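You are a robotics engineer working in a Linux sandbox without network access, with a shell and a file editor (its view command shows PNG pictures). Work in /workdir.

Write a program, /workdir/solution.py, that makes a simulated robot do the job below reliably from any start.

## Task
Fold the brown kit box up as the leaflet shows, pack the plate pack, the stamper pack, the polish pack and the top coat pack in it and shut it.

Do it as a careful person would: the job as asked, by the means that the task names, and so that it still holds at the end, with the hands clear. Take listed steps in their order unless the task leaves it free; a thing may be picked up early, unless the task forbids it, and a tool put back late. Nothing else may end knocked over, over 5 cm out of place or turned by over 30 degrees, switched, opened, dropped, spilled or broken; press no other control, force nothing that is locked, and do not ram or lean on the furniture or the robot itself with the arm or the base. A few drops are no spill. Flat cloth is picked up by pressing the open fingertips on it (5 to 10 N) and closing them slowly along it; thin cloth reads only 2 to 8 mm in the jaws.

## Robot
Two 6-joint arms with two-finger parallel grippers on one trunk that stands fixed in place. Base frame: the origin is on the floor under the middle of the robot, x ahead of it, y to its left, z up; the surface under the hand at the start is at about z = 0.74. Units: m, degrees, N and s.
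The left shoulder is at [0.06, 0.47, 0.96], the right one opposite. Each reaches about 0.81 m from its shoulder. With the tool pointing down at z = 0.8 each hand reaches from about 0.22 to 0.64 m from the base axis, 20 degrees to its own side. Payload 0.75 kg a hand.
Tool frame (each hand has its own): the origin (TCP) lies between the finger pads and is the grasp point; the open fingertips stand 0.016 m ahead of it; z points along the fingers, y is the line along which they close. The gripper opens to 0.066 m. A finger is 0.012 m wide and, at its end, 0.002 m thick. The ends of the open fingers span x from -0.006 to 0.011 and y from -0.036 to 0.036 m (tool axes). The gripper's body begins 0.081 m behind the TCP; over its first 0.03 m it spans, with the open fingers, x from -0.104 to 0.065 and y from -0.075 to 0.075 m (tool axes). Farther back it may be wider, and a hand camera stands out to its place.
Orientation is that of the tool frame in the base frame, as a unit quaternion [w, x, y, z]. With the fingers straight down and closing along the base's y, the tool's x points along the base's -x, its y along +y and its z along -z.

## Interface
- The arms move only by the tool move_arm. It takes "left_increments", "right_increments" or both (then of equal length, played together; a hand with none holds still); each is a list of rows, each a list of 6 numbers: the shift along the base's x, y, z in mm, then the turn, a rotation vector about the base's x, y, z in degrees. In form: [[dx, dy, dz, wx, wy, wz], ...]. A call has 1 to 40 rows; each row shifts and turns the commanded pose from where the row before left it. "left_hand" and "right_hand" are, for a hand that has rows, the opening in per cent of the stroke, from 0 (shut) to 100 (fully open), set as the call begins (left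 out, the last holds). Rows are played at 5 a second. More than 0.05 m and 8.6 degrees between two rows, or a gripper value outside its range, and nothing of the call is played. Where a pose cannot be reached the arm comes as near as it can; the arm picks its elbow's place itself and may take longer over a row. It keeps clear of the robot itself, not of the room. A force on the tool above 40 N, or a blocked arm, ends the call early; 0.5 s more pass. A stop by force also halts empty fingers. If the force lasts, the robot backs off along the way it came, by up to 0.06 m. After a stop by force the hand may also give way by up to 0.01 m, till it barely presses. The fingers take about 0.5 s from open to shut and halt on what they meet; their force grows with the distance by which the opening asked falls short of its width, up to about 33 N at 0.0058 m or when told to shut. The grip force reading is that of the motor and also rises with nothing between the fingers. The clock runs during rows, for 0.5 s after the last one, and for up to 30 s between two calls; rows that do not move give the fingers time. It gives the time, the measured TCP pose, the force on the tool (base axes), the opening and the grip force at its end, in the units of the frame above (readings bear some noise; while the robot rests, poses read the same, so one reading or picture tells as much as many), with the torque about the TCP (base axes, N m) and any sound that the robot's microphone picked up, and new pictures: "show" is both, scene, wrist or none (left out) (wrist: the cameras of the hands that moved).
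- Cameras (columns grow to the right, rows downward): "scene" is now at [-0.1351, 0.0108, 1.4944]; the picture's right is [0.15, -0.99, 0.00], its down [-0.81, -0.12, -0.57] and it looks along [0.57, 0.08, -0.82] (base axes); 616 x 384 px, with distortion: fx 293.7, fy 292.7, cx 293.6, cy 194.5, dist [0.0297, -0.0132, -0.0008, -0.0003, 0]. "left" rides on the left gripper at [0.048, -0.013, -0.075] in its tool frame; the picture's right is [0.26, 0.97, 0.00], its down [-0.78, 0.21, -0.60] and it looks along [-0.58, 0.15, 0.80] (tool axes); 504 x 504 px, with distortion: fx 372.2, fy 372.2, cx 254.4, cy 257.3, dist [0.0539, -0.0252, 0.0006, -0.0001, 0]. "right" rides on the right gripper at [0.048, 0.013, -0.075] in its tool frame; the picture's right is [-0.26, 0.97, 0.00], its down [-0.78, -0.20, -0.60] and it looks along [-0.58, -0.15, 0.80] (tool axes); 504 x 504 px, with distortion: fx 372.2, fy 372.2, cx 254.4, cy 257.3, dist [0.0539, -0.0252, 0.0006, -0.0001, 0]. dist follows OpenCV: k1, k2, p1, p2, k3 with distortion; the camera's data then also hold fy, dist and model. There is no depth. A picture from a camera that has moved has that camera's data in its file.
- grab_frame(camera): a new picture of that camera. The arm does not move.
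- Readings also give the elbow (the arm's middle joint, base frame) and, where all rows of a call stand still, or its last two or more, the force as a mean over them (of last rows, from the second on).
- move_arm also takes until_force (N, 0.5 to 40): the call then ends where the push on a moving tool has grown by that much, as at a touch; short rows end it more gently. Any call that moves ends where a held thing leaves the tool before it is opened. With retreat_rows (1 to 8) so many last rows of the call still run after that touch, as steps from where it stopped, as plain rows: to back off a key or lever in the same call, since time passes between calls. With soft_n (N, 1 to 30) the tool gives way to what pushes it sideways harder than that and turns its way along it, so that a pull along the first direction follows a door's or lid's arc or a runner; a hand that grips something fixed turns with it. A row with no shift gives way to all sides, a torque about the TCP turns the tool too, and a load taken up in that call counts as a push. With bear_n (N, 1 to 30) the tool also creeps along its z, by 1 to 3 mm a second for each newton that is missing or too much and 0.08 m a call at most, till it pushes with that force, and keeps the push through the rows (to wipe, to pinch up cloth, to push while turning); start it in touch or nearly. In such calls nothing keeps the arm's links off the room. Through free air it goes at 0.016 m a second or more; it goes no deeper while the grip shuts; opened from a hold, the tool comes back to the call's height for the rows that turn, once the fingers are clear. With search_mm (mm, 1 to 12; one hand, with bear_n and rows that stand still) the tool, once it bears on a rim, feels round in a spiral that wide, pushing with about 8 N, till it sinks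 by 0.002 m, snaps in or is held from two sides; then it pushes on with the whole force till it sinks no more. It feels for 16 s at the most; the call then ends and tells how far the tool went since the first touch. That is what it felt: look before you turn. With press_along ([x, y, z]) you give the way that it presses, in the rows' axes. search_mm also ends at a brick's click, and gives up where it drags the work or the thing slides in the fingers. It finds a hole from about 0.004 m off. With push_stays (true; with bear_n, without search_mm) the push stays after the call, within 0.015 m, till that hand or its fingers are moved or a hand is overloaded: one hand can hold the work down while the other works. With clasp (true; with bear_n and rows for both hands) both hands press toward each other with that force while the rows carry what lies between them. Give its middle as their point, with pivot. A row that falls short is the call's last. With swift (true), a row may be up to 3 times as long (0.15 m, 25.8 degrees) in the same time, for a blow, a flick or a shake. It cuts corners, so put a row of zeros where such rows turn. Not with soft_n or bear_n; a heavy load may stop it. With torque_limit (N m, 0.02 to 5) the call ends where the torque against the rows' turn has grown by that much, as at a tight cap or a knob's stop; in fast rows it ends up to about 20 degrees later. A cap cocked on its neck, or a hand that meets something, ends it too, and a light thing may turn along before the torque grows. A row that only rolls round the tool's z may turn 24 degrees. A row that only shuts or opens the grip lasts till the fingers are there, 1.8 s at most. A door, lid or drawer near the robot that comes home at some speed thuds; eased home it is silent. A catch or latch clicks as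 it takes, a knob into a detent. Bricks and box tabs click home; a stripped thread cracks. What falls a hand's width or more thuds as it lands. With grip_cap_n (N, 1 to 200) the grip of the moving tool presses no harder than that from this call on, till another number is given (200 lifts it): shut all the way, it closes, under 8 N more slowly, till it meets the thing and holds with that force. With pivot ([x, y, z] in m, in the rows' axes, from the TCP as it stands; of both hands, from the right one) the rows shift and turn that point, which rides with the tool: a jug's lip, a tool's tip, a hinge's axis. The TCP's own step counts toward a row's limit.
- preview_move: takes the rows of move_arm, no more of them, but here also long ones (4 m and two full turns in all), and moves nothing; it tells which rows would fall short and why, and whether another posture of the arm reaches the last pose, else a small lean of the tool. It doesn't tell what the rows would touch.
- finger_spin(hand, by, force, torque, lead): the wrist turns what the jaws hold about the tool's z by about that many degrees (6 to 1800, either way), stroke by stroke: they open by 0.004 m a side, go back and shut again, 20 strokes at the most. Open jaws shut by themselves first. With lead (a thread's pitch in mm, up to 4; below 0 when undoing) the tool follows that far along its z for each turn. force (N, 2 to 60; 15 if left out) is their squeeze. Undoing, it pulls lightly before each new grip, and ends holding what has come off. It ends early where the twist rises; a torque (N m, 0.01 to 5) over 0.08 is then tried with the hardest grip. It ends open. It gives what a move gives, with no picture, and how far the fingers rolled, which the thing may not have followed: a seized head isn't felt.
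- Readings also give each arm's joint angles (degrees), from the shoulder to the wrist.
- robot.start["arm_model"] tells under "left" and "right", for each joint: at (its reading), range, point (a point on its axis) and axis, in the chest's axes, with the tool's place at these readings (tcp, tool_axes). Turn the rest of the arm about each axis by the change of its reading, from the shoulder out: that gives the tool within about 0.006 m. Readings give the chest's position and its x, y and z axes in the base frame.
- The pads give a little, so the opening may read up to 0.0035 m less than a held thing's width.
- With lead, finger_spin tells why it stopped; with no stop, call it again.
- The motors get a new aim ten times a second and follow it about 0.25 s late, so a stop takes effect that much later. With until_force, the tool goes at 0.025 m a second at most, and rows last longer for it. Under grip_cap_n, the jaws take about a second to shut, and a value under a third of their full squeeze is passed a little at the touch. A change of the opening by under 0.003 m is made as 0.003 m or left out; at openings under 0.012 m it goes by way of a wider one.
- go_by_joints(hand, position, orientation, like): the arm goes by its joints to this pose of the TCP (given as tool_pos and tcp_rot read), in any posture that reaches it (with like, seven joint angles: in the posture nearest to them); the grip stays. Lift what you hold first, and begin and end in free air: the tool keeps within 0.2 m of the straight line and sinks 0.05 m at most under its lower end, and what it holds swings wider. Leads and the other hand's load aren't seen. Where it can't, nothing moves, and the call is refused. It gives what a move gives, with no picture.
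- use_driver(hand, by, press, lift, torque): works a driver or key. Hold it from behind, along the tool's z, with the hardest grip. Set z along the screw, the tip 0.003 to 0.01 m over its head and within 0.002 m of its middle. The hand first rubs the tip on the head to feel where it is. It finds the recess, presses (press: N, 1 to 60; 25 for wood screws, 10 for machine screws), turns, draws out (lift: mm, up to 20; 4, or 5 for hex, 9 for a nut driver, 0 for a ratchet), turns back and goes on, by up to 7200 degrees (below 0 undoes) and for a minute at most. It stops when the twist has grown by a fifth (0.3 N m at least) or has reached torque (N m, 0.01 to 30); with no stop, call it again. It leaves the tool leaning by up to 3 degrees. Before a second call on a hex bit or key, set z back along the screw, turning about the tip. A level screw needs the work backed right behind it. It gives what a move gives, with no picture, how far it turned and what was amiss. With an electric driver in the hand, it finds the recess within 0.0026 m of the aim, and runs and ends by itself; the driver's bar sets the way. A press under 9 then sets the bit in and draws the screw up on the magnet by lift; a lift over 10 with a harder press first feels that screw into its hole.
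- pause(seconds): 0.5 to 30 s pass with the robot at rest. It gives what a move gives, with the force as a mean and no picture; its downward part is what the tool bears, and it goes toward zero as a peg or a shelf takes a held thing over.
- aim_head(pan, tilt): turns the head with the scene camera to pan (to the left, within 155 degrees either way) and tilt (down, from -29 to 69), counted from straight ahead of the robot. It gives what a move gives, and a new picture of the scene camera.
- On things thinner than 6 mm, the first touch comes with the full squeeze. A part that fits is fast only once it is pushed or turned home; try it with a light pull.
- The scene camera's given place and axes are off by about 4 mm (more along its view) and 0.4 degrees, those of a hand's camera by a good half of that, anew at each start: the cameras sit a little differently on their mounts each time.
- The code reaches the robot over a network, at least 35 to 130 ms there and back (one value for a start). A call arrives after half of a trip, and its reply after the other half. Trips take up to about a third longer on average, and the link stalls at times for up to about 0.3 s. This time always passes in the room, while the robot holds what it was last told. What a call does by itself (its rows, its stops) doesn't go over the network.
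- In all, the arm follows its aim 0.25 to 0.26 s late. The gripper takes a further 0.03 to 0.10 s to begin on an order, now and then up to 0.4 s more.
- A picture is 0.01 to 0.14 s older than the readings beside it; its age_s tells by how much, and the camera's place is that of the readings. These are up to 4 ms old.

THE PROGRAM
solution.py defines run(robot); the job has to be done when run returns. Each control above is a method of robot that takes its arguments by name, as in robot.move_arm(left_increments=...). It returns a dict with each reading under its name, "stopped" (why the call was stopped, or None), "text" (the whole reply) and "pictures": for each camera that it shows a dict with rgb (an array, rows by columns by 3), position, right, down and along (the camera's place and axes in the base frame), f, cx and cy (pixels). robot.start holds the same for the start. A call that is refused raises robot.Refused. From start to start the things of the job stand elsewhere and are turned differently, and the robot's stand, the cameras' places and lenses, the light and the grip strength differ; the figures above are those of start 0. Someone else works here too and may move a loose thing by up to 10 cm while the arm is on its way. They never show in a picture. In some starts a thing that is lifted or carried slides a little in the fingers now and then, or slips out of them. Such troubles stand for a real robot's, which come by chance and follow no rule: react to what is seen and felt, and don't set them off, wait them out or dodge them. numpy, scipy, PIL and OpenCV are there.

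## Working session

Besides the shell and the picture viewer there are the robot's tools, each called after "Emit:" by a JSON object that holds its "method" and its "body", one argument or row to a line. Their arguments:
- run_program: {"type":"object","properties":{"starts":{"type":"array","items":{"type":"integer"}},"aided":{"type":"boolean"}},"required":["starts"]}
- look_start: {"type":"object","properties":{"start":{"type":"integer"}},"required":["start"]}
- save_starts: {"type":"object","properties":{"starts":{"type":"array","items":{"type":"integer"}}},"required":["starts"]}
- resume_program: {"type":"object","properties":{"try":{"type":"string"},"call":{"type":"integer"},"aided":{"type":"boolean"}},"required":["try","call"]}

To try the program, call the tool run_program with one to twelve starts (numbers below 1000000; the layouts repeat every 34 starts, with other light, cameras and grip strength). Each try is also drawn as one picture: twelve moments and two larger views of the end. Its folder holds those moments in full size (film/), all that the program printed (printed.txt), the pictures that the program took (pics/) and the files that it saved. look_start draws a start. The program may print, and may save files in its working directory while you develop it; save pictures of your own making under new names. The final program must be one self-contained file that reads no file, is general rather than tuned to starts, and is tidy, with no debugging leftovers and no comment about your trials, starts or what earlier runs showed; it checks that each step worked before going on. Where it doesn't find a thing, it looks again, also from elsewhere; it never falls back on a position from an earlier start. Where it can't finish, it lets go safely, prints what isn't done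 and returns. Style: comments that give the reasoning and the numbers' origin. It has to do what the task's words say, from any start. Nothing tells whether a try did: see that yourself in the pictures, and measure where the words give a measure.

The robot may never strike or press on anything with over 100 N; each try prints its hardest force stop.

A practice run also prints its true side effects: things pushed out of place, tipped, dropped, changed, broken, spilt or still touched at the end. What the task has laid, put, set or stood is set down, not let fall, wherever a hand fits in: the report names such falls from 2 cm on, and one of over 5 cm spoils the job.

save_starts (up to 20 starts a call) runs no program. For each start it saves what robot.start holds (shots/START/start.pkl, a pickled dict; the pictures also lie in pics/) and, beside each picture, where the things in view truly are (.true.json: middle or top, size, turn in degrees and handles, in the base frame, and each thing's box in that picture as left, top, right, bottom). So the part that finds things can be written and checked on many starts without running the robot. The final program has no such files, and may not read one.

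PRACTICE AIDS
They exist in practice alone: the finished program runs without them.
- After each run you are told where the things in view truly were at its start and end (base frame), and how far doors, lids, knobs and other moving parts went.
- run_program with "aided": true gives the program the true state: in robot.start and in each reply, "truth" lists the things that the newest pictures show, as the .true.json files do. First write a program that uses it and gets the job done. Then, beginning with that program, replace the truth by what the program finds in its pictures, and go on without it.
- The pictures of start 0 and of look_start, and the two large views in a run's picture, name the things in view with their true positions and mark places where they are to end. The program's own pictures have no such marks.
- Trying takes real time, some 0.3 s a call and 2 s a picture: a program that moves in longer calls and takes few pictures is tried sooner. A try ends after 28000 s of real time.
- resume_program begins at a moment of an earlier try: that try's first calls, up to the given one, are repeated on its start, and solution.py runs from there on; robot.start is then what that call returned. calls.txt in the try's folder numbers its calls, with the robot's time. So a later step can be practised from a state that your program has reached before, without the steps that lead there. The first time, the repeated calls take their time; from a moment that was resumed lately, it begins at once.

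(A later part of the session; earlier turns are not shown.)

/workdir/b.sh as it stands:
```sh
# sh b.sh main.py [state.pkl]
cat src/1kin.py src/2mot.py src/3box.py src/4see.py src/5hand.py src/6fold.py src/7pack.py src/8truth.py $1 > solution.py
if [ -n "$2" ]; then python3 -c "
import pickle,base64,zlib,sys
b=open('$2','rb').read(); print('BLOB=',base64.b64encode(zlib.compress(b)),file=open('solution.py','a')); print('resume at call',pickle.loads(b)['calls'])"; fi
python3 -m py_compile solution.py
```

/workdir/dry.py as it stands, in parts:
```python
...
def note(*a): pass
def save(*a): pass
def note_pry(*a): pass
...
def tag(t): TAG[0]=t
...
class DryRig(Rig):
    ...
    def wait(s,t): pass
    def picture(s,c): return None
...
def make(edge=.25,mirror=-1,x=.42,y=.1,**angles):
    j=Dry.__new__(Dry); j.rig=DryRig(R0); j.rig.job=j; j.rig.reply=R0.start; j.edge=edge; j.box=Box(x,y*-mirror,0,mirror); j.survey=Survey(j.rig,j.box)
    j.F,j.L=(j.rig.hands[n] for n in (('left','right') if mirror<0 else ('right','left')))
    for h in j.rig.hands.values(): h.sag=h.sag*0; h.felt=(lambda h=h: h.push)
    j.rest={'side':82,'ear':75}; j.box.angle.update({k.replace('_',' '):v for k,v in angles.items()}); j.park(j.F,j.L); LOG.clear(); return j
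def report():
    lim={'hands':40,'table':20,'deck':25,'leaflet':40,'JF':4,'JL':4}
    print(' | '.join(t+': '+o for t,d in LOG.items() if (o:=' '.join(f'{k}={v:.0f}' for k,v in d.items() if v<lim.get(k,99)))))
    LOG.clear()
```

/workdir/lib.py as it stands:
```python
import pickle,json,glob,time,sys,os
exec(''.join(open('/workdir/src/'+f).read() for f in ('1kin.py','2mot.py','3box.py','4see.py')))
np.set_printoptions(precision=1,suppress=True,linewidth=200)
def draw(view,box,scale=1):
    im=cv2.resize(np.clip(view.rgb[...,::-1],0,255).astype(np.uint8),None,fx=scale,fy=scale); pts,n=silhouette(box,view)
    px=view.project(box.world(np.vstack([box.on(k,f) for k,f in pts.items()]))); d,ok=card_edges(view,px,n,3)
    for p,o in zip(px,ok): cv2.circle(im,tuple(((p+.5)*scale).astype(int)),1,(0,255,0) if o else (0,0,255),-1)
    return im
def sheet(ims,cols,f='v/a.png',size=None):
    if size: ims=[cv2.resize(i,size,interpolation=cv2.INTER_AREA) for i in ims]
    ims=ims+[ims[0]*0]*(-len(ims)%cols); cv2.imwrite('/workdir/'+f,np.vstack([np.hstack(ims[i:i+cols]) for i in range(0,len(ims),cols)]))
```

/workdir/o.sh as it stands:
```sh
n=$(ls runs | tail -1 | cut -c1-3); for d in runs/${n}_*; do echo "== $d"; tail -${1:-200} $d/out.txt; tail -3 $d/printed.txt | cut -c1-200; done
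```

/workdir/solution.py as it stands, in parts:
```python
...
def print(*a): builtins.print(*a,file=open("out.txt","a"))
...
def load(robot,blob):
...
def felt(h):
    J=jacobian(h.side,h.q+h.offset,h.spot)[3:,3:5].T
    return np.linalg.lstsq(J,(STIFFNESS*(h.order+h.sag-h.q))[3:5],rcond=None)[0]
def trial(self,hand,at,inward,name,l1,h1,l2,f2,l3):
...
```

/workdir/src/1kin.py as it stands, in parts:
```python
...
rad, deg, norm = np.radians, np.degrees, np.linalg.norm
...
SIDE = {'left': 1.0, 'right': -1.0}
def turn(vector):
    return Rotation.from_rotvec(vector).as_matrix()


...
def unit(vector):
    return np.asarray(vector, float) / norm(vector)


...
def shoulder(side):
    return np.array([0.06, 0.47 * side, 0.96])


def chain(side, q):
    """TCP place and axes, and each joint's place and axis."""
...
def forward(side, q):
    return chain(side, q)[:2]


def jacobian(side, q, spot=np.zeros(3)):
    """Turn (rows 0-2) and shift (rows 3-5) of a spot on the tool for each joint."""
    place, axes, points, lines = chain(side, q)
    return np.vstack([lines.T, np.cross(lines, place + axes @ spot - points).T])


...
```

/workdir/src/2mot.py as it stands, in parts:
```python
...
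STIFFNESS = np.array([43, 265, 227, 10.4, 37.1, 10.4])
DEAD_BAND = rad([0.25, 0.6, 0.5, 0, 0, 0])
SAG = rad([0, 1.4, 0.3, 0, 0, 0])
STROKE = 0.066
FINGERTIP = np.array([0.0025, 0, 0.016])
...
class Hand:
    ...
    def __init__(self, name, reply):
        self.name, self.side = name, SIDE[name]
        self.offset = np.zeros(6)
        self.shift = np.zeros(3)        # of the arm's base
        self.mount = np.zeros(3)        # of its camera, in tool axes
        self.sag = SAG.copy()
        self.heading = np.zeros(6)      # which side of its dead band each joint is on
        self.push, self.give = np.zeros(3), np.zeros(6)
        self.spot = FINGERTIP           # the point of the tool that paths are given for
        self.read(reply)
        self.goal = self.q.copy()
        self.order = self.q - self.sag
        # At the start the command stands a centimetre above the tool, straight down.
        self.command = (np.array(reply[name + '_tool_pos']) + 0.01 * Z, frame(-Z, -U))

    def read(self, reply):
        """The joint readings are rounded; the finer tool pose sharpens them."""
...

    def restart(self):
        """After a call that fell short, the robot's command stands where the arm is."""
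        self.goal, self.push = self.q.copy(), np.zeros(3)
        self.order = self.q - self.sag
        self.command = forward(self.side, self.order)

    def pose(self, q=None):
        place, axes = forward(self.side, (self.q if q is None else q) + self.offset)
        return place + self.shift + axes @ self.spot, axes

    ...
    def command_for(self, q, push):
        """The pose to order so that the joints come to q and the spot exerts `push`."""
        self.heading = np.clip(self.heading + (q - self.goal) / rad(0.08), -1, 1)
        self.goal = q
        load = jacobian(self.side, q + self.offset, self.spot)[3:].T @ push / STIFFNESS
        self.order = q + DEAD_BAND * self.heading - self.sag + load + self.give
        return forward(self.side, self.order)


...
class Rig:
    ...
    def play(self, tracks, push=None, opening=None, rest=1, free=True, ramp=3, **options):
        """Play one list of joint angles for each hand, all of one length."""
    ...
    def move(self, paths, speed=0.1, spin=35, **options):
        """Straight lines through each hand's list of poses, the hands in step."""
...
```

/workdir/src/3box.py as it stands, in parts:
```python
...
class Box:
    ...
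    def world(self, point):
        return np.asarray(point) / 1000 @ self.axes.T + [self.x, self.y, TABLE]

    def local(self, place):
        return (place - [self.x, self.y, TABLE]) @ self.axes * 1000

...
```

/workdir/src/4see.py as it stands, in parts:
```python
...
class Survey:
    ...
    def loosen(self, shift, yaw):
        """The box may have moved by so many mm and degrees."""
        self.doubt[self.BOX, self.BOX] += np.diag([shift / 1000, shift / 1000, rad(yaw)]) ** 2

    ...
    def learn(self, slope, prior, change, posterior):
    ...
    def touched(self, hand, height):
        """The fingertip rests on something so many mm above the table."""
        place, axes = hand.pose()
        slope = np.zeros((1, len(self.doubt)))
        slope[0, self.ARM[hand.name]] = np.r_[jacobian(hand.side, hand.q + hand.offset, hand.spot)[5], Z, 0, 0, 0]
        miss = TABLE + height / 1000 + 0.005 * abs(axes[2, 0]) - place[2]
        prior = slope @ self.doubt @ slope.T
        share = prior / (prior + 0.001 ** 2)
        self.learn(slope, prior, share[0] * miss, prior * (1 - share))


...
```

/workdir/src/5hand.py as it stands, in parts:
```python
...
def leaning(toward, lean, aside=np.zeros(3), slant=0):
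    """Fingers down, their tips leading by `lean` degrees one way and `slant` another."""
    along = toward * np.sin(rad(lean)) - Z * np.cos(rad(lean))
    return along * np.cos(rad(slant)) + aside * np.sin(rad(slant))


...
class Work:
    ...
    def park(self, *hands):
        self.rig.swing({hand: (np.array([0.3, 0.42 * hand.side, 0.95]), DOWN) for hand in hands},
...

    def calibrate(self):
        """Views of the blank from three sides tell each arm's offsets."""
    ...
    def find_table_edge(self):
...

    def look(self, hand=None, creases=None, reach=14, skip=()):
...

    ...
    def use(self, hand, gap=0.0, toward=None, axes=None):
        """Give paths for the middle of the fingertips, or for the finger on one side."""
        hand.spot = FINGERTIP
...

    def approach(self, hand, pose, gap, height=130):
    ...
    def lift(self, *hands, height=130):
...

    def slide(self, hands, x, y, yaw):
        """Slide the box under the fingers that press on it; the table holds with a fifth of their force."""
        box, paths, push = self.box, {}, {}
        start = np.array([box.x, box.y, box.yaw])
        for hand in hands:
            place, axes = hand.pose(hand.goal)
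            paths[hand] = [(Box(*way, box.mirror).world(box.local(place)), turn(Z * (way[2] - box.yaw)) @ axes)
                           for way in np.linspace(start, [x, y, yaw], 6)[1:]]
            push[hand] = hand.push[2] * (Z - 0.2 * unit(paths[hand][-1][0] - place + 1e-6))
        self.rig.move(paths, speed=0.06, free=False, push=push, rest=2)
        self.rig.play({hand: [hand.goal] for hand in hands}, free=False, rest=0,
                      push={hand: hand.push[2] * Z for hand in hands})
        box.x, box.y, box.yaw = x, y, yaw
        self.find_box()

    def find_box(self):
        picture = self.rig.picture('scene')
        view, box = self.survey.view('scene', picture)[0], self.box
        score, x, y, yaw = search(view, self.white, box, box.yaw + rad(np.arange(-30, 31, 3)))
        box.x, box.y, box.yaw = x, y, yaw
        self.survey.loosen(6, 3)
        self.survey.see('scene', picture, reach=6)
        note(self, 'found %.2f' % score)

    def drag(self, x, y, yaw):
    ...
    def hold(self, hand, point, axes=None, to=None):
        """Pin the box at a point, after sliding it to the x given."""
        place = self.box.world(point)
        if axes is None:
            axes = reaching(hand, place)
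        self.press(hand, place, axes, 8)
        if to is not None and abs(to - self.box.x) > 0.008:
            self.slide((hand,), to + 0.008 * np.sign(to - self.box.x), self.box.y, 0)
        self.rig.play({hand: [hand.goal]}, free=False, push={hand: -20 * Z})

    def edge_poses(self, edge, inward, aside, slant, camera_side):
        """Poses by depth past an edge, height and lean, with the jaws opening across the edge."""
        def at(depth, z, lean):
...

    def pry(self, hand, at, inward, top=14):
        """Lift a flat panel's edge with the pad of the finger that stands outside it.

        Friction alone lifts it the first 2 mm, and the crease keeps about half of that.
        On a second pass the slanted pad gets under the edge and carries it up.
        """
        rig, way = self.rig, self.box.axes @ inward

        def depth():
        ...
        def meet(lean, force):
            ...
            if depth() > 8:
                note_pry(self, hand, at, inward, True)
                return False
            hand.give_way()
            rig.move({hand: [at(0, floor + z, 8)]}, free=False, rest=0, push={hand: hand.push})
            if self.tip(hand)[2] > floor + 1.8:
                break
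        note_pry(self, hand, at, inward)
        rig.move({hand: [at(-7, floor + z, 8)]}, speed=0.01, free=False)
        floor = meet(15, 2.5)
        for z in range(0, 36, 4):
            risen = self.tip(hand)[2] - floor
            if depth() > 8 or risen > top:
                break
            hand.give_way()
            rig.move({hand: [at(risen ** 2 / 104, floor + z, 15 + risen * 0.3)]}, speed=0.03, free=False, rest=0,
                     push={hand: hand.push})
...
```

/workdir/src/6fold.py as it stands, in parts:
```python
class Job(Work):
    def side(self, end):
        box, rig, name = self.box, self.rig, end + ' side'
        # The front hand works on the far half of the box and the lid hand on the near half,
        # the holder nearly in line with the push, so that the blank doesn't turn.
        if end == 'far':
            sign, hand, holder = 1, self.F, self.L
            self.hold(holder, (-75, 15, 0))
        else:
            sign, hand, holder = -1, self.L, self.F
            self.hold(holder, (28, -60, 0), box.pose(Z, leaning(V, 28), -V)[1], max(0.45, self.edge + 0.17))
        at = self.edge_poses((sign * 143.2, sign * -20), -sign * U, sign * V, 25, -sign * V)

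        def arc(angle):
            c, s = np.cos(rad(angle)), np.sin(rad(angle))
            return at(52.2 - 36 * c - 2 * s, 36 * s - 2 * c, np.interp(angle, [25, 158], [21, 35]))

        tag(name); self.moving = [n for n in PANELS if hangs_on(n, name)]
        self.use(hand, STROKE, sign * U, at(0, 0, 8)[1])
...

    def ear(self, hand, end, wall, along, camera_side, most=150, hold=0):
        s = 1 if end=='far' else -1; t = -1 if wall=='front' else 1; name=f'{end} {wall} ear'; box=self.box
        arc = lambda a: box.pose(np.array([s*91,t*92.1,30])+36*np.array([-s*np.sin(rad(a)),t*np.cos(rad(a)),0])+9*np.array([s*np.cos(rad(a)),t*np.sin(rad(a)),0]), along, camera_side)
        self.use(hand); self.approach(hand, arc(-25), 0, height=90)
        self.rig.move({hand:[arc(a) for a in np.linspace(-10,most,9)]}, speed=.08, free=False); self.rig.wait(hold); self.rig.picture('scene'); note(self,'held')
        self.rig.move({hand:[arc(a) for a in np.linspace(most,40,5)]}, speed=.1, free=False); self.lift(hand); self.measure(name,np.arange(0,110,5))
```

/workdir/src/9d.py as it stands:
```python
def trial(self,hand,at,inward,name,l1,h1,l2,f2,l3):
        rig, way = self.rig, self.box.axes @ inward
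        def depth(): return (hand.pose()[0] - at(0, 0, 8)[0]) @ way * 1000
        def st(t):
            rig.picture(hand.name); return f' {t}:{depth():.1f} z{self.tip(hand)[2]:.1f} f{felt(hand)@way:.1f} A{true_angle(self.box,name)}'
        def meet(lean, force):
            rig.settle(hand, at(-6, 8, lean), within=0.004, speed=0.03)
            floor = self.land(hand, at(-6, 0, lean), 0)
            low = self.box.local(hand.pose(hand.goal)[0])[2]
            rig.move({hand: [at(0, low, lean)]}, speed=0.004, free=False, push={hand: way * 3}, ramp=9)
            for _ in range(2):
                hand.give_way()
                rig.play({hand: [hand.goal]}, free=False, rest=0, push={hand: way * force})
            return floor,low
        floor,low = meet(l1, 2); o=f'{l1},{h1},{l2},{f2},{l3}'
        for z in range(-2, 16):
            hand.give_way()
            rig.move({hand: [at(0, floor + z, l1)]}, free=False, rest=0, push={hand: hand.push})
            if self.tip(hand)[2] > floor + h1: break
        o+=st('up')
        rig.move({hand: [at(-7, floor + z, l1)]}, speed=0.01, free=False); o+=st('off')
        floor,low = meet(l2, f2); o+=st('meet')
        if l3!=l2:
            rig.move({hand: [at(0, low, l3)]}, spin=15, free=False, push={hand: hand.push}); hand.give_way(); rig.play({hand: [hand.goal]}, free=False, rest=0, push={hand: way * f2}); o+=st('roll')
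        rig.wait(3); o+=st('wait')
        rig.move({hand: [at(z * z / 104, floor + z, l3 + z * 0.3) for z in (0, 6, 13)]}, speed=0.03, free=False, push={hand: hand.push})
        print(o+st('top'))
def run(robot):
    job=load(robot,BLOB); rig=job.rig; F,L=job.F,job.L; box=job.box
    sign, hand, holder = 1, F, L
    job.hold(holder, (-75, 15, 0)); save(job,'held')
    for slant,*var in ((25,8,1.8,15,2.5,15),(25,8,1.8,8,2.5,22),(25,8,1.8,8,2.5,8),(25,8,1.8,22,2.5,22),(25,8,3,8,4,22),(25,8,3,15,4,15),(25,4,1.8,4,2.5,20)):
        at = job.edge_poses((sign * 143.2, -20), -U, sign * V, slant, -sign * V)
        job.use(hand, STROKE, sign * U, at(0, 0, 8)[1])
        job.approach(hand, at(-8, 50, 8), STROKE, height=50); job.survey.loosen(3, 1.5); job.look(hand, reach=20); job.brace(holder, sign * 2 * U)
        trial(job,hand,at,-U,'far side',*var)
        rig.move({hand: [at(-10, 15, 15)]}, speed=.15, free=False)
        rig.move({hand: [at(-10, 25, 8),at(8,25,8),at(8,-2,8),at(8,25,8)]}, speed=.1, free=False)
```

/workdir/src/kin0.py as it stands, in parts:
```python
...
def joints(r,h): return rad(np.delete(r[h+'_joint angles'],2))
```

Emit:
{"method": "resume_program", "body": {
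  "try": "runs/037_start18",
  "call": 36,
  "aided": true
}}

```text
start 18: the program crashed; ended at 135 s after 61 calls; force stops 0; side effects: kit box is still touched; kit box right side is still touched; kit box left side is still touched; picture: runs/038_start18/film.png
truly, at the start (base frame, m): brown kit box middle [0.438, 0.108, 0.741], turned 163.0 degrees; plate pack middle [0.334, -0.393, 0.749], turned 101.0 degrees; brown kit box inside top [0.437, 0.107, 0.742], turned 163.0 degrees; stamper pack middle [0.516, -0.332, 0.753], turned 89.0 degrees; polish pack middle [0.35, 0.336, 0.753], turned 73.0 degrees; top coat pack middle [0.456, 0.511, 0.753], turned -50.0 degrees; brown kit box lid middle [0.369, -0.12, 0.741], turned to 0.0 degrees (shut 90.0, open 0.0); brown kit box right lid wing middle [0.264, -0.092, 0.741], turned to 0.0 degrees (shut 90.0, open 0.0); brown kit box right front ear middle [0.361, 0.258, 0.741], turned to -0.0 degrees (shut 90.0, open 0.0); brown kit box back wall middle [0.403, -0.008, 0.741], turned to -0.0 degrees (shut 90.0, open 0.0); brown kit box wall top middle [0.481, 0.25, 0.741], turned to -0.0 degrees (shut 90.0, open 0.0); brown kit box front wall middle [0.473, 0.223, 0.741], turned to -0.0 degrees (shut 90.0, open 0.0); brown kit box inner wall middle [0.489, 0.277, 0.741], turned to -0.0 degrees (shut 90.0, open 0.0); brown kit box lid flap middle [0.336, -0.228, 0.741], turned to 0.0 degrees (shut 90.0, open 0.0); brown kit box right back ear middle [0.291, 0.027, 0.741], turned to 0.0 degrees (shut 90.0, open 0.0); brown kit box left lid wing middle [0.471, -0.155, 0.741], turned to 0.0 degrees (shut 90.0, open 0.0)
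truly, at the end (base frame, m): brown kit box middle [0.393, 0.105, 0.741], turned 173.0 degrees; plate pack middle [0.334, -0.393, 0.749], turned 101.0 degrees; brown kit box inside top [0.393, 0.104, 0.742], turned 173.0 degrees; stamper pack middle [0.516, -0.332, 0.753], turned 89.0 degrees; polish pack middle [0.335, 0.341, 0.753], turned 54.0 degrees; top coat pack middle [0.456, 0.511, 0.753], turned -50.0 degrees; brown kit box left side middle [0.509, 0.09, 0.741], turned to 1.1 degrees (shut 90.0, open 0.0); brown kit box right side middle [0.277, 0.12, 0.741], turned to -0.0 degrees (shut 90.0, open 0.0); brown kit box left front ear middle [0.524, 0.21, 0.741], turned to 0.0 degrees (shut 90.0, open 0.0); brown kit box right back ear middle [0.262, 0.001, 0.741], turned to 0.0 degrees (shut 90.0, open 0.0); brown kit box back wall middle [0.377, -0.015, 0.741], turned to 0.0 degrees (shut 90.0, open 0.0); brown kit box left back ear middle [0.493, -0.029, 0.741], turned to 0.0 degrees (shut 90.0, open 0.0); brown kit box front wall middle [0.408, 0.225, 0.741], turned to 0.0 degrees (shut 90.0, open 0.0); brown kit box right front ear middle [0.293, 0.24, 0.741], turned to 0.0 degrees (shut 90.0, open 0.0); brown kit box wall top middle [0.412, 0.253, 0.741], turned to 0.0 degrees (shut 90.0, open 0.0); brown kit box inner wall middle [0.415, 0.28, 0.741], turned to 0.2 degrees (shut 90.0, open 0.0)
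truly, parts that move: brown kit box lid turns from 90 (shut) to 0 (open) degrees: 0 at the start, 0 to 0 on the way, 0 at the end; brown kit box right lid wing turns from 90 (shut) to 0 (open) degrees: 0 at the start, 0 to 0.1 on the way, 0.1 at the end; brown kit box right front ear turns from 90 (shut) to 0 (open) degrees: -0 at the start, -0 to -0 on the way, 0 at the end; brown kit box back wall turns from 90 (shut) to 0 (open) degrees: -0 at the start, -0 to -0 on the way, 0 at the end; brown kit box wall top turns from 90 (shut) to 0 (open) degrees: -0 at the start, -0.1 to 0.1 on the way, 0 at the end; brown kit box front wall turns from 90 (shut) to 0 (open) degrees: -0 at the start, -0 to -0 on the way, 0 at the end; brown kit box inner wall turns from 90 (shut) to 0 (open) degrees: -0 at the start, -0 to 0.2 on the way, 0.2 at the end; brown kit box lid flap turns from 90 (shut) to 0 (open) degrees: 0 at the start, 0 to 0 on the way, 0 at the end
Traceback (most recent call last):
  File "solution.py", line 970, in run
    trial(job,hand,at,-U,'far side',*var)
    ~~~~~^^^^^^^^^^^^^^^^^^^^^^^^^^^^^^^^
  File "solution.py", line 958, in trial
    rig.move({hand: [at(0, low, l3)]}, spin=15, free=False, push={hand: hand.push}); hand.give_way(); rig.play({hand: [hand.goal]}, free=False, rest=0, push={hand: way * f2}); o+=st('roll')
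    ~~~~~~~~^^^^^^^^^^^^^^^^^^^^^^^^^^^^^^^^^^^^^^^^^^^^^^^^^^^^^^^^^^^^^^^^^^^^^^^
  File "solution.py", line 241, in move
    raise Stuck('the %s hand cannot reach %s' % (hand.name, aim[0].round(3)))
<run_path>.Stuck: the left hand cannot reach [0.5 0.1 0.7]
```

```bash
cd /workdir; sh o.sh; cat > t6.py <<'E'
from lib import *
K=STIFFNESS
for r in sorted(glob.glob('runs/037*')):
    rows=[];f=open(r+'/joints.pkl','rb')
    while 1:
        try: rows.append(pickle.load(f))
        except EOFError: break
    for i in (0,1):
        D=[]
        for a,b in zip(rows,rows[1:]):
            n,q,o,g,h,p,F=b[i]; s=SIDE[n]
            if p.any() or a[i][5].any() or forward(s,q)[0][2]<.775: continue
            P,R,pts,ax=chain(s,q)
            lev=lambda c:np.cross(ax,c-pts)@-Z
            D.append(np.r_[deg(q-o),h*(np.abs(g-a[i][3])>rad(1)),lev(pts[2]),lev(pts[3]),lev(P-R[:,2]*.1),lev(P-R[:,2]*.1+R[:,0]*.1)-lev(P-R[:,2]*.1)])
        D=np.array(D); o=f'{r[-8:]} {n[0]} '
        for j in range(6):
            d=D[np.abs(D[:,6+j])==1]; h=d[:,6+j]
            G={0:0*h,1:.6*d[:,12+1]+.6*d[:,18+1]+1.0*d[:,24+1],2:.6*d[:,18+2]+d[:,24+2]}.get(j,d[:,24+j]*10)
            A=np.c_[np.ones(len(d)),G,-h]; c=np.linalg.lstsq(A,d[:,j],rcond=None)[0]
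            o+=f'| J{j+1} {c[0]:.2f}+{c[1]:.2f}G db{c[2]:.2f} r{np.std(d[:,j]-A@c):.2f} '
        print(o)
E
python3 t6.py
```

```text
== runs/038_start18
44 75s SAVE held  | 401 104 -7.2 / 393 105 -8
8,1.8,15,2.5,15 up:-1.5 z4.3 f0.9 A2.0 off:-6.4 z2.1 f-2.1 A-0.0 meet:-1.8 z2.5 f3.4 A-0.0 wait:-1.8 z2.5 f3.8 A-0.0 top:10.3 z15.9 f1.2 A-0.0
  File "solution.py", line 241, in move
    raise Stuck('the %s hand cannot reach %s' % (hand.name, aim[0].round(3)))
<run_path>.Stuck: the left hand cannot reach [0.5 0.1 0.7]
7_start1 l | J1 -0.02+0.00G db0.27 r0.08 | J2 -0.49+2.35G db0.80 r0.24 | J3 0.76+-1.87G db0.24 r0.55 | J4 -0.02+0.33G db0.10 r0.13 | J5 0.12+-1.21G db0.14 r0.35 | J6 -0.24+-0.00G db0.18 r0.25 
7_start1 r | J1 0.22+0.00G db0.34 r0.15 | J2 -0.46+2.32G db0.75 r0.15 | J3 2.14+-4.62G db0.31 r0.24 | J4 0.04+1.73G db-0.09 r0.23 | J5 0.10+0.82G db0.05 r0.25 | J6 -0.25+0.00G db-0.00 r0.34 
_start18 l | J1 0.18+0.00G db0.22 r0.17 | J2 -0.68+2.87G db0.99 r0.38 | J3 11.37+-25.56G db0.14 r1.01 | J4 -0.04+0.61G db0.04 r0.13 | J5 -0.13+-2.22G db0.12 r0.55 | J6 -0.10+-0.00G db0.21 r0.31 
_start18 r | J1 0.20+0.00G db0.24 r0.24 | J2 0.03+1.49G db0.69 r0.25 | J3 0.09+-0.01G db0.67 r0.35 | J4 0.05+0.94G db0.05 r0.24 | J5 0.11+1.04G db0.14 r0.23 | J6 -0.31+0.00G db0.22 r0.43 
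7_start3 l | J1 0.27+0.00G db0.40 r0.23 | J2 -0.70+2.51G db0.71 r0.30 | J3 -1.42+3.47G db0.44 r0.58 | J4 0.05+0.52G db0.19 r0.08 | J5 0.01+-0.08G db0.17 r0.28 | J6 -0.06+-0.00G db0.28 r0.30 
7_start3 r | J1 0.18+0.00G db0.26 r0.18 | J2 -0.23+1.77G db0.77 r0.36 | J3 -1.79+5.25G db0.48 r0.38 | J4 0.11+-1.02G db0.19 r0.19 | J5 -0.34+0.21G db0.19 r0.29 | J6 -0.03+0.00G db0.17 r0.29 
```

```bash
cd /workdir; cat > t6.py <<'E'
from lib import *
np.set_printoptions(precision=2)
for r in sorted(glob.glob('runs/037*')):
    rows=[];f=open(r+'/joints.pkl','rb')
    while 1:
        try: rows.append(pickle.load(f))
        except EOFError: break
    for i in (0,1):
        A=[];y=[];jj=[]
        for a,b in zip(rows,rows[1:]):
            n,q,o,g,h,p,F=b[i]; s=SIDE[n]
            if p.any() or a[i][5].any() or forward(s,q)[0][2]<.775: continue
            P,R,pts,ax=chain(s,q); Ji=np.linalg.inv(jacobian(s,o))[:,3:]
            lev=lambda c:np.cross(ax,c-pts)@-Z
            T=9.81*(1.0*lev(P-R[:,2]*.11-R[:,0]*.02)+.6*lev(pts[3])*[1,1,1,0,0,0]+.9*lev(pts[2])*[1,1,0,0,0,0])/STIFFNESS
            for j in range(6):
                if abs(h[j])==1 and abs(g[j]-a[i][3][j])>rad(1):
                    e=np.eye(6)[j]; A.append(np.r_[-h[j]*e,deg(T[j])*np.array([j==1,j==2,j>2]),deg(Ji[j])/1000]); y.append(deg(q-o)[j]); jj.append(j)
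        A,y,jj=map(np.array,(A,y,jj)); w=np.ones(len(y))
        for _ in range(5):
            c=np.linalg.lstsq(A*w[:,None],y*w,rcond=None)[0]; res=y-A@c; w=1/np.sqrt(1+(res/.2)**2)
        print(r[-8:],n[0],'db',c[:6],'g',c[6:9],'c',c[9:],'res',np.array([np.median(np.abs(res[jj==j]))*1.5 for j in range(6)]))
E
python3 t6.py
```

```text
7_start1 l db [0.28 0.78 0.33 0.08 0.14 0.2 ] g [0.57 0.44 0.06] c [ 2.07  0.6  -1.88] res [0.34 0.28 0.25 0.07 0.32 0.23]
7_start1 r db [ 0.15  0.76  0.4  -0.01  0.03  0.21] g [0.57 0.6  0.13] c [ 1.79  1.74 -0.18] res [0.16 0.11 0.1  0.19 0.2  0.32]
_start18 l db [0.16 0.84 0.63 0.04 0.12 0.18] g [0.55 0.54 0.09] c [ 1.93 -1.1  -2.91] res [0.13 0.3  0.44 0.09 0.28 0.36]
_start18 r db [0.11 0.69 0.62 0.21 0.13 0.37] g [0.53 0.31 0.54] c [ 1.05  0.56 -0.74] res [0.12 0.22 0.21 0.31 0.21 0.43]
7_start3 l db [0.33 0.6  0.44 0.21 0.04 0.15] g [0.51 0.58 0.05] c [ 1.37 -1.46 -1.7 ] res [0.22 0.09 0.34 0.1  0.35 0.2 ]
7_start3 r db [0.22 0.64 0.46 0.18 0.23 0.1 ] g [0.62 0.19 0.16] c [-0.29  0.19 -2.77] res [0.14 0.33 0.29 0.13 0.16 0.29]
```

```bash
cd /workdir; python3 - <<'E'
s=open('src/2mot.py').read()
s=s.replace("DEAD_BAND = rad([0.25, 0.6, 0.5, 0, 0, 0])\nSAG = rad([0, 1.4, 0.3, 0, 0, 0])\n","DEAD_BAND = rad([0.22, 0.72, 0.48, 0, 0, 0])\n")
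s=s.replace("self.sag = SAG.copy()","self.sag = np.zeros(6)          # what the joints hang by beyond `hanging`")
s=s.replace("self.order = self.q - self.sag\n","self.order = self.q - self.hanging(self.q)\n")
s=s.replace("self.heading - self.sag + load","self.heading - self.hanging(q) + load")
s=s.replace("    def restart(self):",'''    def hanging(self, q):
        """The shoulder gives by 2.4 degrees for each metre that the wrist stands out, the elbow by 0.3."""
        reach = norm((chain(self.side, q)[2][3] - shoulder(self.side))[:2])
        return self.sag + rad([0, 2.4 * reach, 0.3, 0, 0, 0])

    def restart(self):''')
open('src/2mot.py','w').write(s)
s=open('src/5hand.py').read()
a=s.index("    def slide(self"); b=s.index("    def find_box")
s=s[:a]+'''    def slide(self, hands, x, y, yaw):
        """Slide the box under the fingers that press on it; the table holds with a fifth of their force."""
        box, goal = self.box, np.array([x, y, yaw])
        pressing = {hand: hand.push[2] * Z for hand in hands}
        for _ in range(3):
            start, paths, push = np.array([box.x, box.y, box.yaw]), {}, {}
            if norm((goal - start) * [1, 1, 0.2]) < 0.01:
                break
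            for hand in hands:
                place, axes = hand.pose(hand.goal)
                paths[hand] = [(Box(*way, box.mirror).world(box.local(place)), turn(Z * (way[2] - box.yaw)) @ axes)
                               for way in np.linspace(start, goal, 5)[1:]]
                push[hand] = pressing[hand] + 2.5 * unit(paths[hand][-1][0] - place + 1e-6)
            self.rig.move(paths, speed=0.06, spin=20, free=False, push=push, rest=2)
            self.rig.play({hand: [hand.goal] for hand in hands}, free=False, rest=0, push=pressing)
            box.x, box.y, box.yaw = goal
            self.find_box()

'''+s[b:]
s=s.replace('''        if to is not None and abs(to - self.box.x) > 0.008:
            self.slide((hand,), to + 0.008 * np.sign(to - self.box.x), self.box.y, 0)''','''        if to is not None:
            self.slide((hand,), to, 0.1 * self.F.side, 0)''')
open('src/5hand.py','w').write(s)
s=open('src/9d.py').read()
s=s.replace("rig.move({hand: [at(-7, floor + z, l1)]}, speed=0.01, free=False); o+=st('off')","rig.move({hand: [at(0, floor + z+1, l1)]}, speed=0.002, free=False, push={hand:-2*way}); o+=st('off')")
s=s.replace("job.hold(holder, (-75, 15, 0));","[setattr(h,'sag',h.sag*0) for h in (F,L)]; job.hold(holder, (-75, 15, 0), None, .375);")
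open('src/9d.py','w').write(s)
s=open('src/8truth.py').read()
s=s.replace("h.order+h.sag-h.q","h.order+h.hanging(h.q)-h.q")
open('src/8truth.py','w').write(s)
E
sh b.sh src/9d.py runs/037_start18/dragged.pkl
```

```text
resume at call 36
```

Emit:
{"method": "resume_program", "body": {
  "try": "runs/037_start18",
  "call": 36,
  "aided": true
}}

```text
start 18: the program ran to its end; ended at 318 s after 225 calls; force stops 0; side effects: kit box is still touched; kit box right side is still touched; picture: runs/039_start18/film.png
truly, at the start (base frame, m): brown kit box middle [0.438, 0.108, 0.741], turned 163.0 degrees; plate pack middle [0.334, -0.393, 0.749], turned 101.0 degrees; brown kit box inside top [0.437, 0.107, 0.742], turned 163.0 degrees; stamper pack middle [0.516, -0.332, 0.753], turned 89.0 degrees; polish pack middle [0.35, 0.336, 0.753], turned 73.0 degrees; top coat pack middle [0.456, 0.511, 0.753], turned -50.0 degrees; brown kit box lid middle [0.369, -0.12, 0.741], turned to 0.0 degrees (shut 90.0, open 0.0); brown kit box right lid wing middle [0.264, -0.092, 0.741], turned to 0.0 degrees (shut 90.0, open 0.0); brown kit box right front ear middle [0.361, 0.258, 0.741], turned to -0.0 degrees (shut 90.0, open 0.0); brown kit box back wall middle [0.403, -0.008, 0.741], turned to -0.0 degrees (shut 90.0, open 0.0); brown kit box wall top middle [0.481, 0.25, 0.741], turned to -0.0 degrees (shut 90.0, open 0.0); brown kit box front wall middle [0.473, 0.223, 0.741], turned to -0.0 degrees (shut 90.0, open 0.0); brown kit box inner wall middle [0.489, 0.277, 0.741], turned to -0.0 degrees (shut 90.0, open 0.0); brown kit box lid flap middle [0.336, -0.228, 0.741], turned to 0.0 degrees (shut 90.0, open 0.0); brown kit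 box right back ear middle [0.291, 0.027, 0.741], turned to 0.0 degrees (shut 90.0, open 0.0); brown kit box left lid wing middle [0.471, -0.155, 0.741], turned to 0.0 degrees (shut 90.0, open 0.0)
truly, at the end (base frame, m): brown kit box middle [0.367, 0.093, 0.741], turned 178.0 degrees; plate pack middle [0.334, -0.393, 0.749], turned 101.0 degrees; brown kit box inside top [0.367, 0.092, 0.742], turned 178.0 degrees; stamper pack middle [0.516, -0.332, 0.753], turned 89.0 degrees; polish pack middle [0.331, 0.344, 0.753], turned 47.0 degrees; top coat pack middle [0.456, 0.511, 0.753], turned -50.0 degrees; brown kit box left side middle [0.484, 0.089, 0.745], turned to 7.6 degrees (shut 90.0, open 0.0); brown kit box right side middle [0.25, 0.098, 0.741], turned to -1.2 degrees (shut 90.0, open 0.0); brown kit box right back ear middle [0.246, -0.022, 0.741], turned to 0.2 degrees (shut 90.0, open 0.0); brown kit box left front ear middle [0.488, 0.21, 0.745], turned to 0.0 degrees (shut 90.0, open 0.0); brown kit box back wall middle [0.363, -0.027, 0.741], turned to 0.0 degrees (shut 90.0, open 0.0); brown kit box left back ear middle [0.479, -0.031, 0.745], turned to 1.2 degrees (shut 90.0, open 0.0); brown kit box front wall middle [0.372, 0.214, 0.741], turned to -0.0 degrees (shut 90.0, open 0.0); brown kit box right front ear middle [0.255, 0.219, 0.741], turned to 0.1 degrees (shut 90.0, open 0.0); brown kit box wall top middle [0.373, 0.242, 0.741], turned to 0.0 degrees (shut 90.0, open 0.0); brown kit box inner wall middle [0.374, 0.27, 0.741], turned to 0.2 degrees (shut 90.0, open 0.0)
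truly, parts that move: brown kit box lid turns from 90 (shut) to 0 (open) degrees: 0 at the start, 0 to 0 on the way, 0 at the end; brown kit box right lid wing turns from 90 (shut) to 0 (open) degrees: 0 at the start, 0 to 0.1 on the way, 0.1 at the end; brown kit box right front ear turns from 90 (shut) to 0 (open) degrees: -0 at the start, -0 to 0.1 on the way, 0.1 at the end; brown kit box back wall turns from 90 (shut) to 0 (open) degrees: -0 at the start, -0 to 0.1 on the way, 0 at the end; brown kit box wall top turns from 90 (shut) to 0 (open) degrees: -0 at the start, -0 to -0 on the way, 0 at the end; brown kit box front wall turns from 90 (shut) to 0 (open) degrees: -0 at the start, -0 to -0 on the way, -0 at the end; brown kit box inner wall turns from 90 (shut) to 0 (open) degrees: -0 at the start, -0 to 0.2 on the way, 0.2 at the end; brown kit box lid flap turns from 90 (shut) to 0 (open) degrees: 0 at the start, 0 to 0 on the way, 0 at the end
```

```bash
cd /workdir; sh o.sh
```

```text
== runs/039_start18
45 76s found 0.62  | 382 97 -3.9 / 375 98 -5
48 79s found 0.64  | 377 97 -2.3 / 369 98 -3
50 81s SAVE held  | 377 97 -2.3 / 368 97 -3
8,1.8,15,2.5,15 up:-1.3 z4.6 f1.9 A2.2 off:-7.7 z7.2 f1.9 A1.1 meet:-1.8 z2.6 f2.8 A1.0 wait:-1.7 z2.9 f2.5 A1.5 top:-0.2 z15.2 f2.3 A14.8
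8,1.8,8,2.5,22 up:-1.3 z5.2 f2.6 A3.1 off:-5.1 z4.3 f0.1 A1.1 meet:-1.2 z2.4 f2.5 A1.2 roll:-1.5 z2.4 f1.1 A1.6 wait:-1.5 z2.4 f0.7 A1.6 top:0.4 z16.5 f0.7 A17.2
8,1.8,8,2.5,8 up:-0.7 z4.6 f2.5 A3.6 off:-4.2 z3.4 f-0.6 A3.9 meet:-0.3 z2.8 f2.4 A4.2 wait:-0.3 z3.3 f2.4 A4.7 top:2.6 z17.3 f3.1 A20.8
8,1.8,22,2.5,22 up:-0.0 z4.3 f2.1 A5.7 off:-3.5 z3.9 f-1.0 A6.2 meet:1.8 z5.9 f0.8 A10.4 wait:1.9 z6.6 f0.1 A11.5 top:5.9 z18.7 f1.5 A25.5
8,3,8,4,22 up:1.2 z6.1 f1.9 A10.3 off:-4.2 z7.2 f-0.3 A9.1 meet:2.0 z4.8 f3.9 A11.8 roll:3.6 z2.7 f3.1 A11.1 wait:4.0 z2.4 f2.8 A11.1 top:10.0 z17.9 f2.3 A29.2
8,3,15,4,15 up:2.3 z6.2 f1.6 A11.6 off:-3.9 z6.1 f-1.1 A11.0 meet:4.2 z5.0 f3.2 A13.9 wait:4.4 z5.9 f2.7 A14.9 top:9.5 z18.1 f2.7 A29.4
4,1.8,4,2.5,20 up:1.8 z4.7 f1.7 A10.6 off:-6.2 z8.2 f1.2 A10.8 meet:2.2 z2.2 f2.4 A10.8 roll:3.5 z2.2 f1.0 A10.9 wait:3.5 z2.3 f0.8 A10.9 top:8.6 z15.2 f2.2 A26.0
```

```bash
cd /workdir
python3 - <<'E'
s=open('src/5hand.py').read()
a=s.index("        rig.move({hand: [at(-7, floor + z, 8)]}")
s=s[:a]+'''        # Sinking while it lets go, the pad would wipe the edge flat again.
        rig.move({hand: [at(0, floor + z + 1.5, 8)]}, speed=0.003, free=False, push={hand: -2 * way})
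        floor = meet(14, 2.5)
        if depth() < 8:
            # Friction creeps, so this lift is made in one go.
            rig.move({hand: [at(z * z / 104, floor + z, lean) for z, lean in ((0, 16), (7, 19), (14, 21), (20, 22))]},
                     speed=0.03, free=False, push={hand: hand.push})
        note_pry(self, hand, at, inward, True)
        return depth() < 12
'''
s=s.replace("def pry(self, hand, at, inward, top=14)","def pry(self, hand, at, inward)")
open('src/5hand.py','w').write(s)
s=open('src/4see.py').read()
s=s.replace('''        share = prior / (prior + 0.001 ** 2)
        self.learn(slope, prior, share[0] * miss, prior * (1 - share))''','''        share = prior / (prior + 0.001 ** 2)
        if abs(miss) < 3 * np.sqrt(prior[0, 0]) + 0.003:
            self.learn(slope, prior, share[0] * miss, prior * (1 - share))''')
open('src/4see.py','w').write(s)
s=open('src/6fold.py').read()
s=s.replace("self.edge + 0.17)","self.edge + 0.18)").replace("[25, 158], [21, 35]","[25, 155], [22, 35]")
s=s[:s.index("    def ear(")]+'''    def ear(self, hand, end, wall, gap=0.023):
        """One finger sweeps the ear in; the other backs the side while they squeeze it far past square."""
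        box, rig, name = self.box, self.rig, '%s %s ear' % (end, wall)
        across, out = U * (1 if end == 'far' else -1), V * (1 if wall == 'back' else -1)

        def at(inside, beyond):
            return box.pose(across * (96 - inside) + out * (92.1 + beyond) + 27 * Z, -Z, -out)

        tag(name); self.moving = [name, end + ' side']
        self.use(hand)
        self.approach(hand, at(-26, 40), 0, height=85)
        sweep = [at(-22, 40), at(-4, 32), at(6, 14), at(6, -8)]
        rig.move({hand: sweep}, speed=0.05, free=False, opening={hand: 0.058})
        rig.picture('scene'); note(self, 'swept')
        rig.move({hand: [at(14, -26)]}, speed=0.025, free=False, opening={hand: gap}, rest=2)
        rig.wait(9)
        rig.picture('scene'); rig.picture(hand.name); note(self, 'held')
        rig.move({hand: [at(6, -8), at(6, 14), at(-4, 36)]}, speed=0.06, free=False, opening={hand: 0.058})
        self.lift(hand, height=85)
        box.angle[name] = 88
        rig.picture('scene'); rig.picture(hand.name); note(self, 'ear')

    def front_wall(self):
        F, rig, box = self.F, self.rig, self.box
        at = self.edge_poses((0, -201), V, U, 10, -U)
        tag('front'); self.moving = ['front', 'top', 'inner']
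        self.use(F, STROKE, -V, at(0, 0, 8)[1])
        for attempt in range(5):
            self.approach(F, at(-8, 50, 8), STROKE, height=90)
            self.survey.loosen(3, 1.5)
            self.look(F, reach=20)
            if self.pry(F, at, V):
                break
        rig.picture('scene'); note(self, 'pried')

        def arc(angle, radius, lean):
            c, s = np.cos(rad(angle)), np.sin(rad(angle))
            return at(106.4 - radius * c - 2 * s, radius * s - 2 * c, lean)

        rig.move({F: [arc(18, 90, 35), arc(25, 70, 45), arc(35, 55, 50), arc(55, 42, 45), arc(75, 40, 35), arc(98, 40, 25)]},
                 speed=0.06, free=False)
        rig.wait(6)
        rig.picture('scene'); rig.picture(F.name); note(self, 'wall up')
        rig.move({F: [arc(70, 42, 40), arc(45, 60, 50), arc(30, 105, 45)]}, speed=0.1, free=False)
        rig.picture('scene'); note(self, 'rest')
        save(self, 'wall')
'''
open('src/6fold.py','w').write(s)
E
cat > src/9a.py <<'E'
def run(robot):
    job=Job(robot); rig=job.rig; F,L=job.F,job.L; box=job.box
    note(job,'start'); job.calibrate(); job.find_table_edge(); note(job,f'edge {job.edge:.3f}')
    job.drag(max(.37,job.edge+.08),.10*F.side,0); job.park(F); save(job,'dragged')
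    job.side('far'); job.park(L)
    job.side('near'); job.park(F,L); job.find_box()
    job.hold(L,(0,70,0),box.pose(Z,leaning(-V,28),V)[1],max(.42,job.edge+.12))
    save(job,'sides')
    job.ear(F,'far','front'); job.ear(F,'near','front',.018); save(job,'ears')
    job.front_wall()
E
cat > t5.py <<'E'
from dry import *
for edge in (.19,.32):
    j=make(edge,-1,max(.42,edge+.12),.1,far_side=82,near_side=82); j.hold(j.L,(0,70,0),j.box.pose(Z,leaning(-V,28),V)[1]); j.ear(j.F,'far','front'); j.ear(j.F,'near','front'); j.front_wall(); report()
E
python3 t5.py
```

```text
far front ear: hands=28 leaflet=19 | near front ear: hands=28
far front ear: hands=28 | near front ear: hands=28
```

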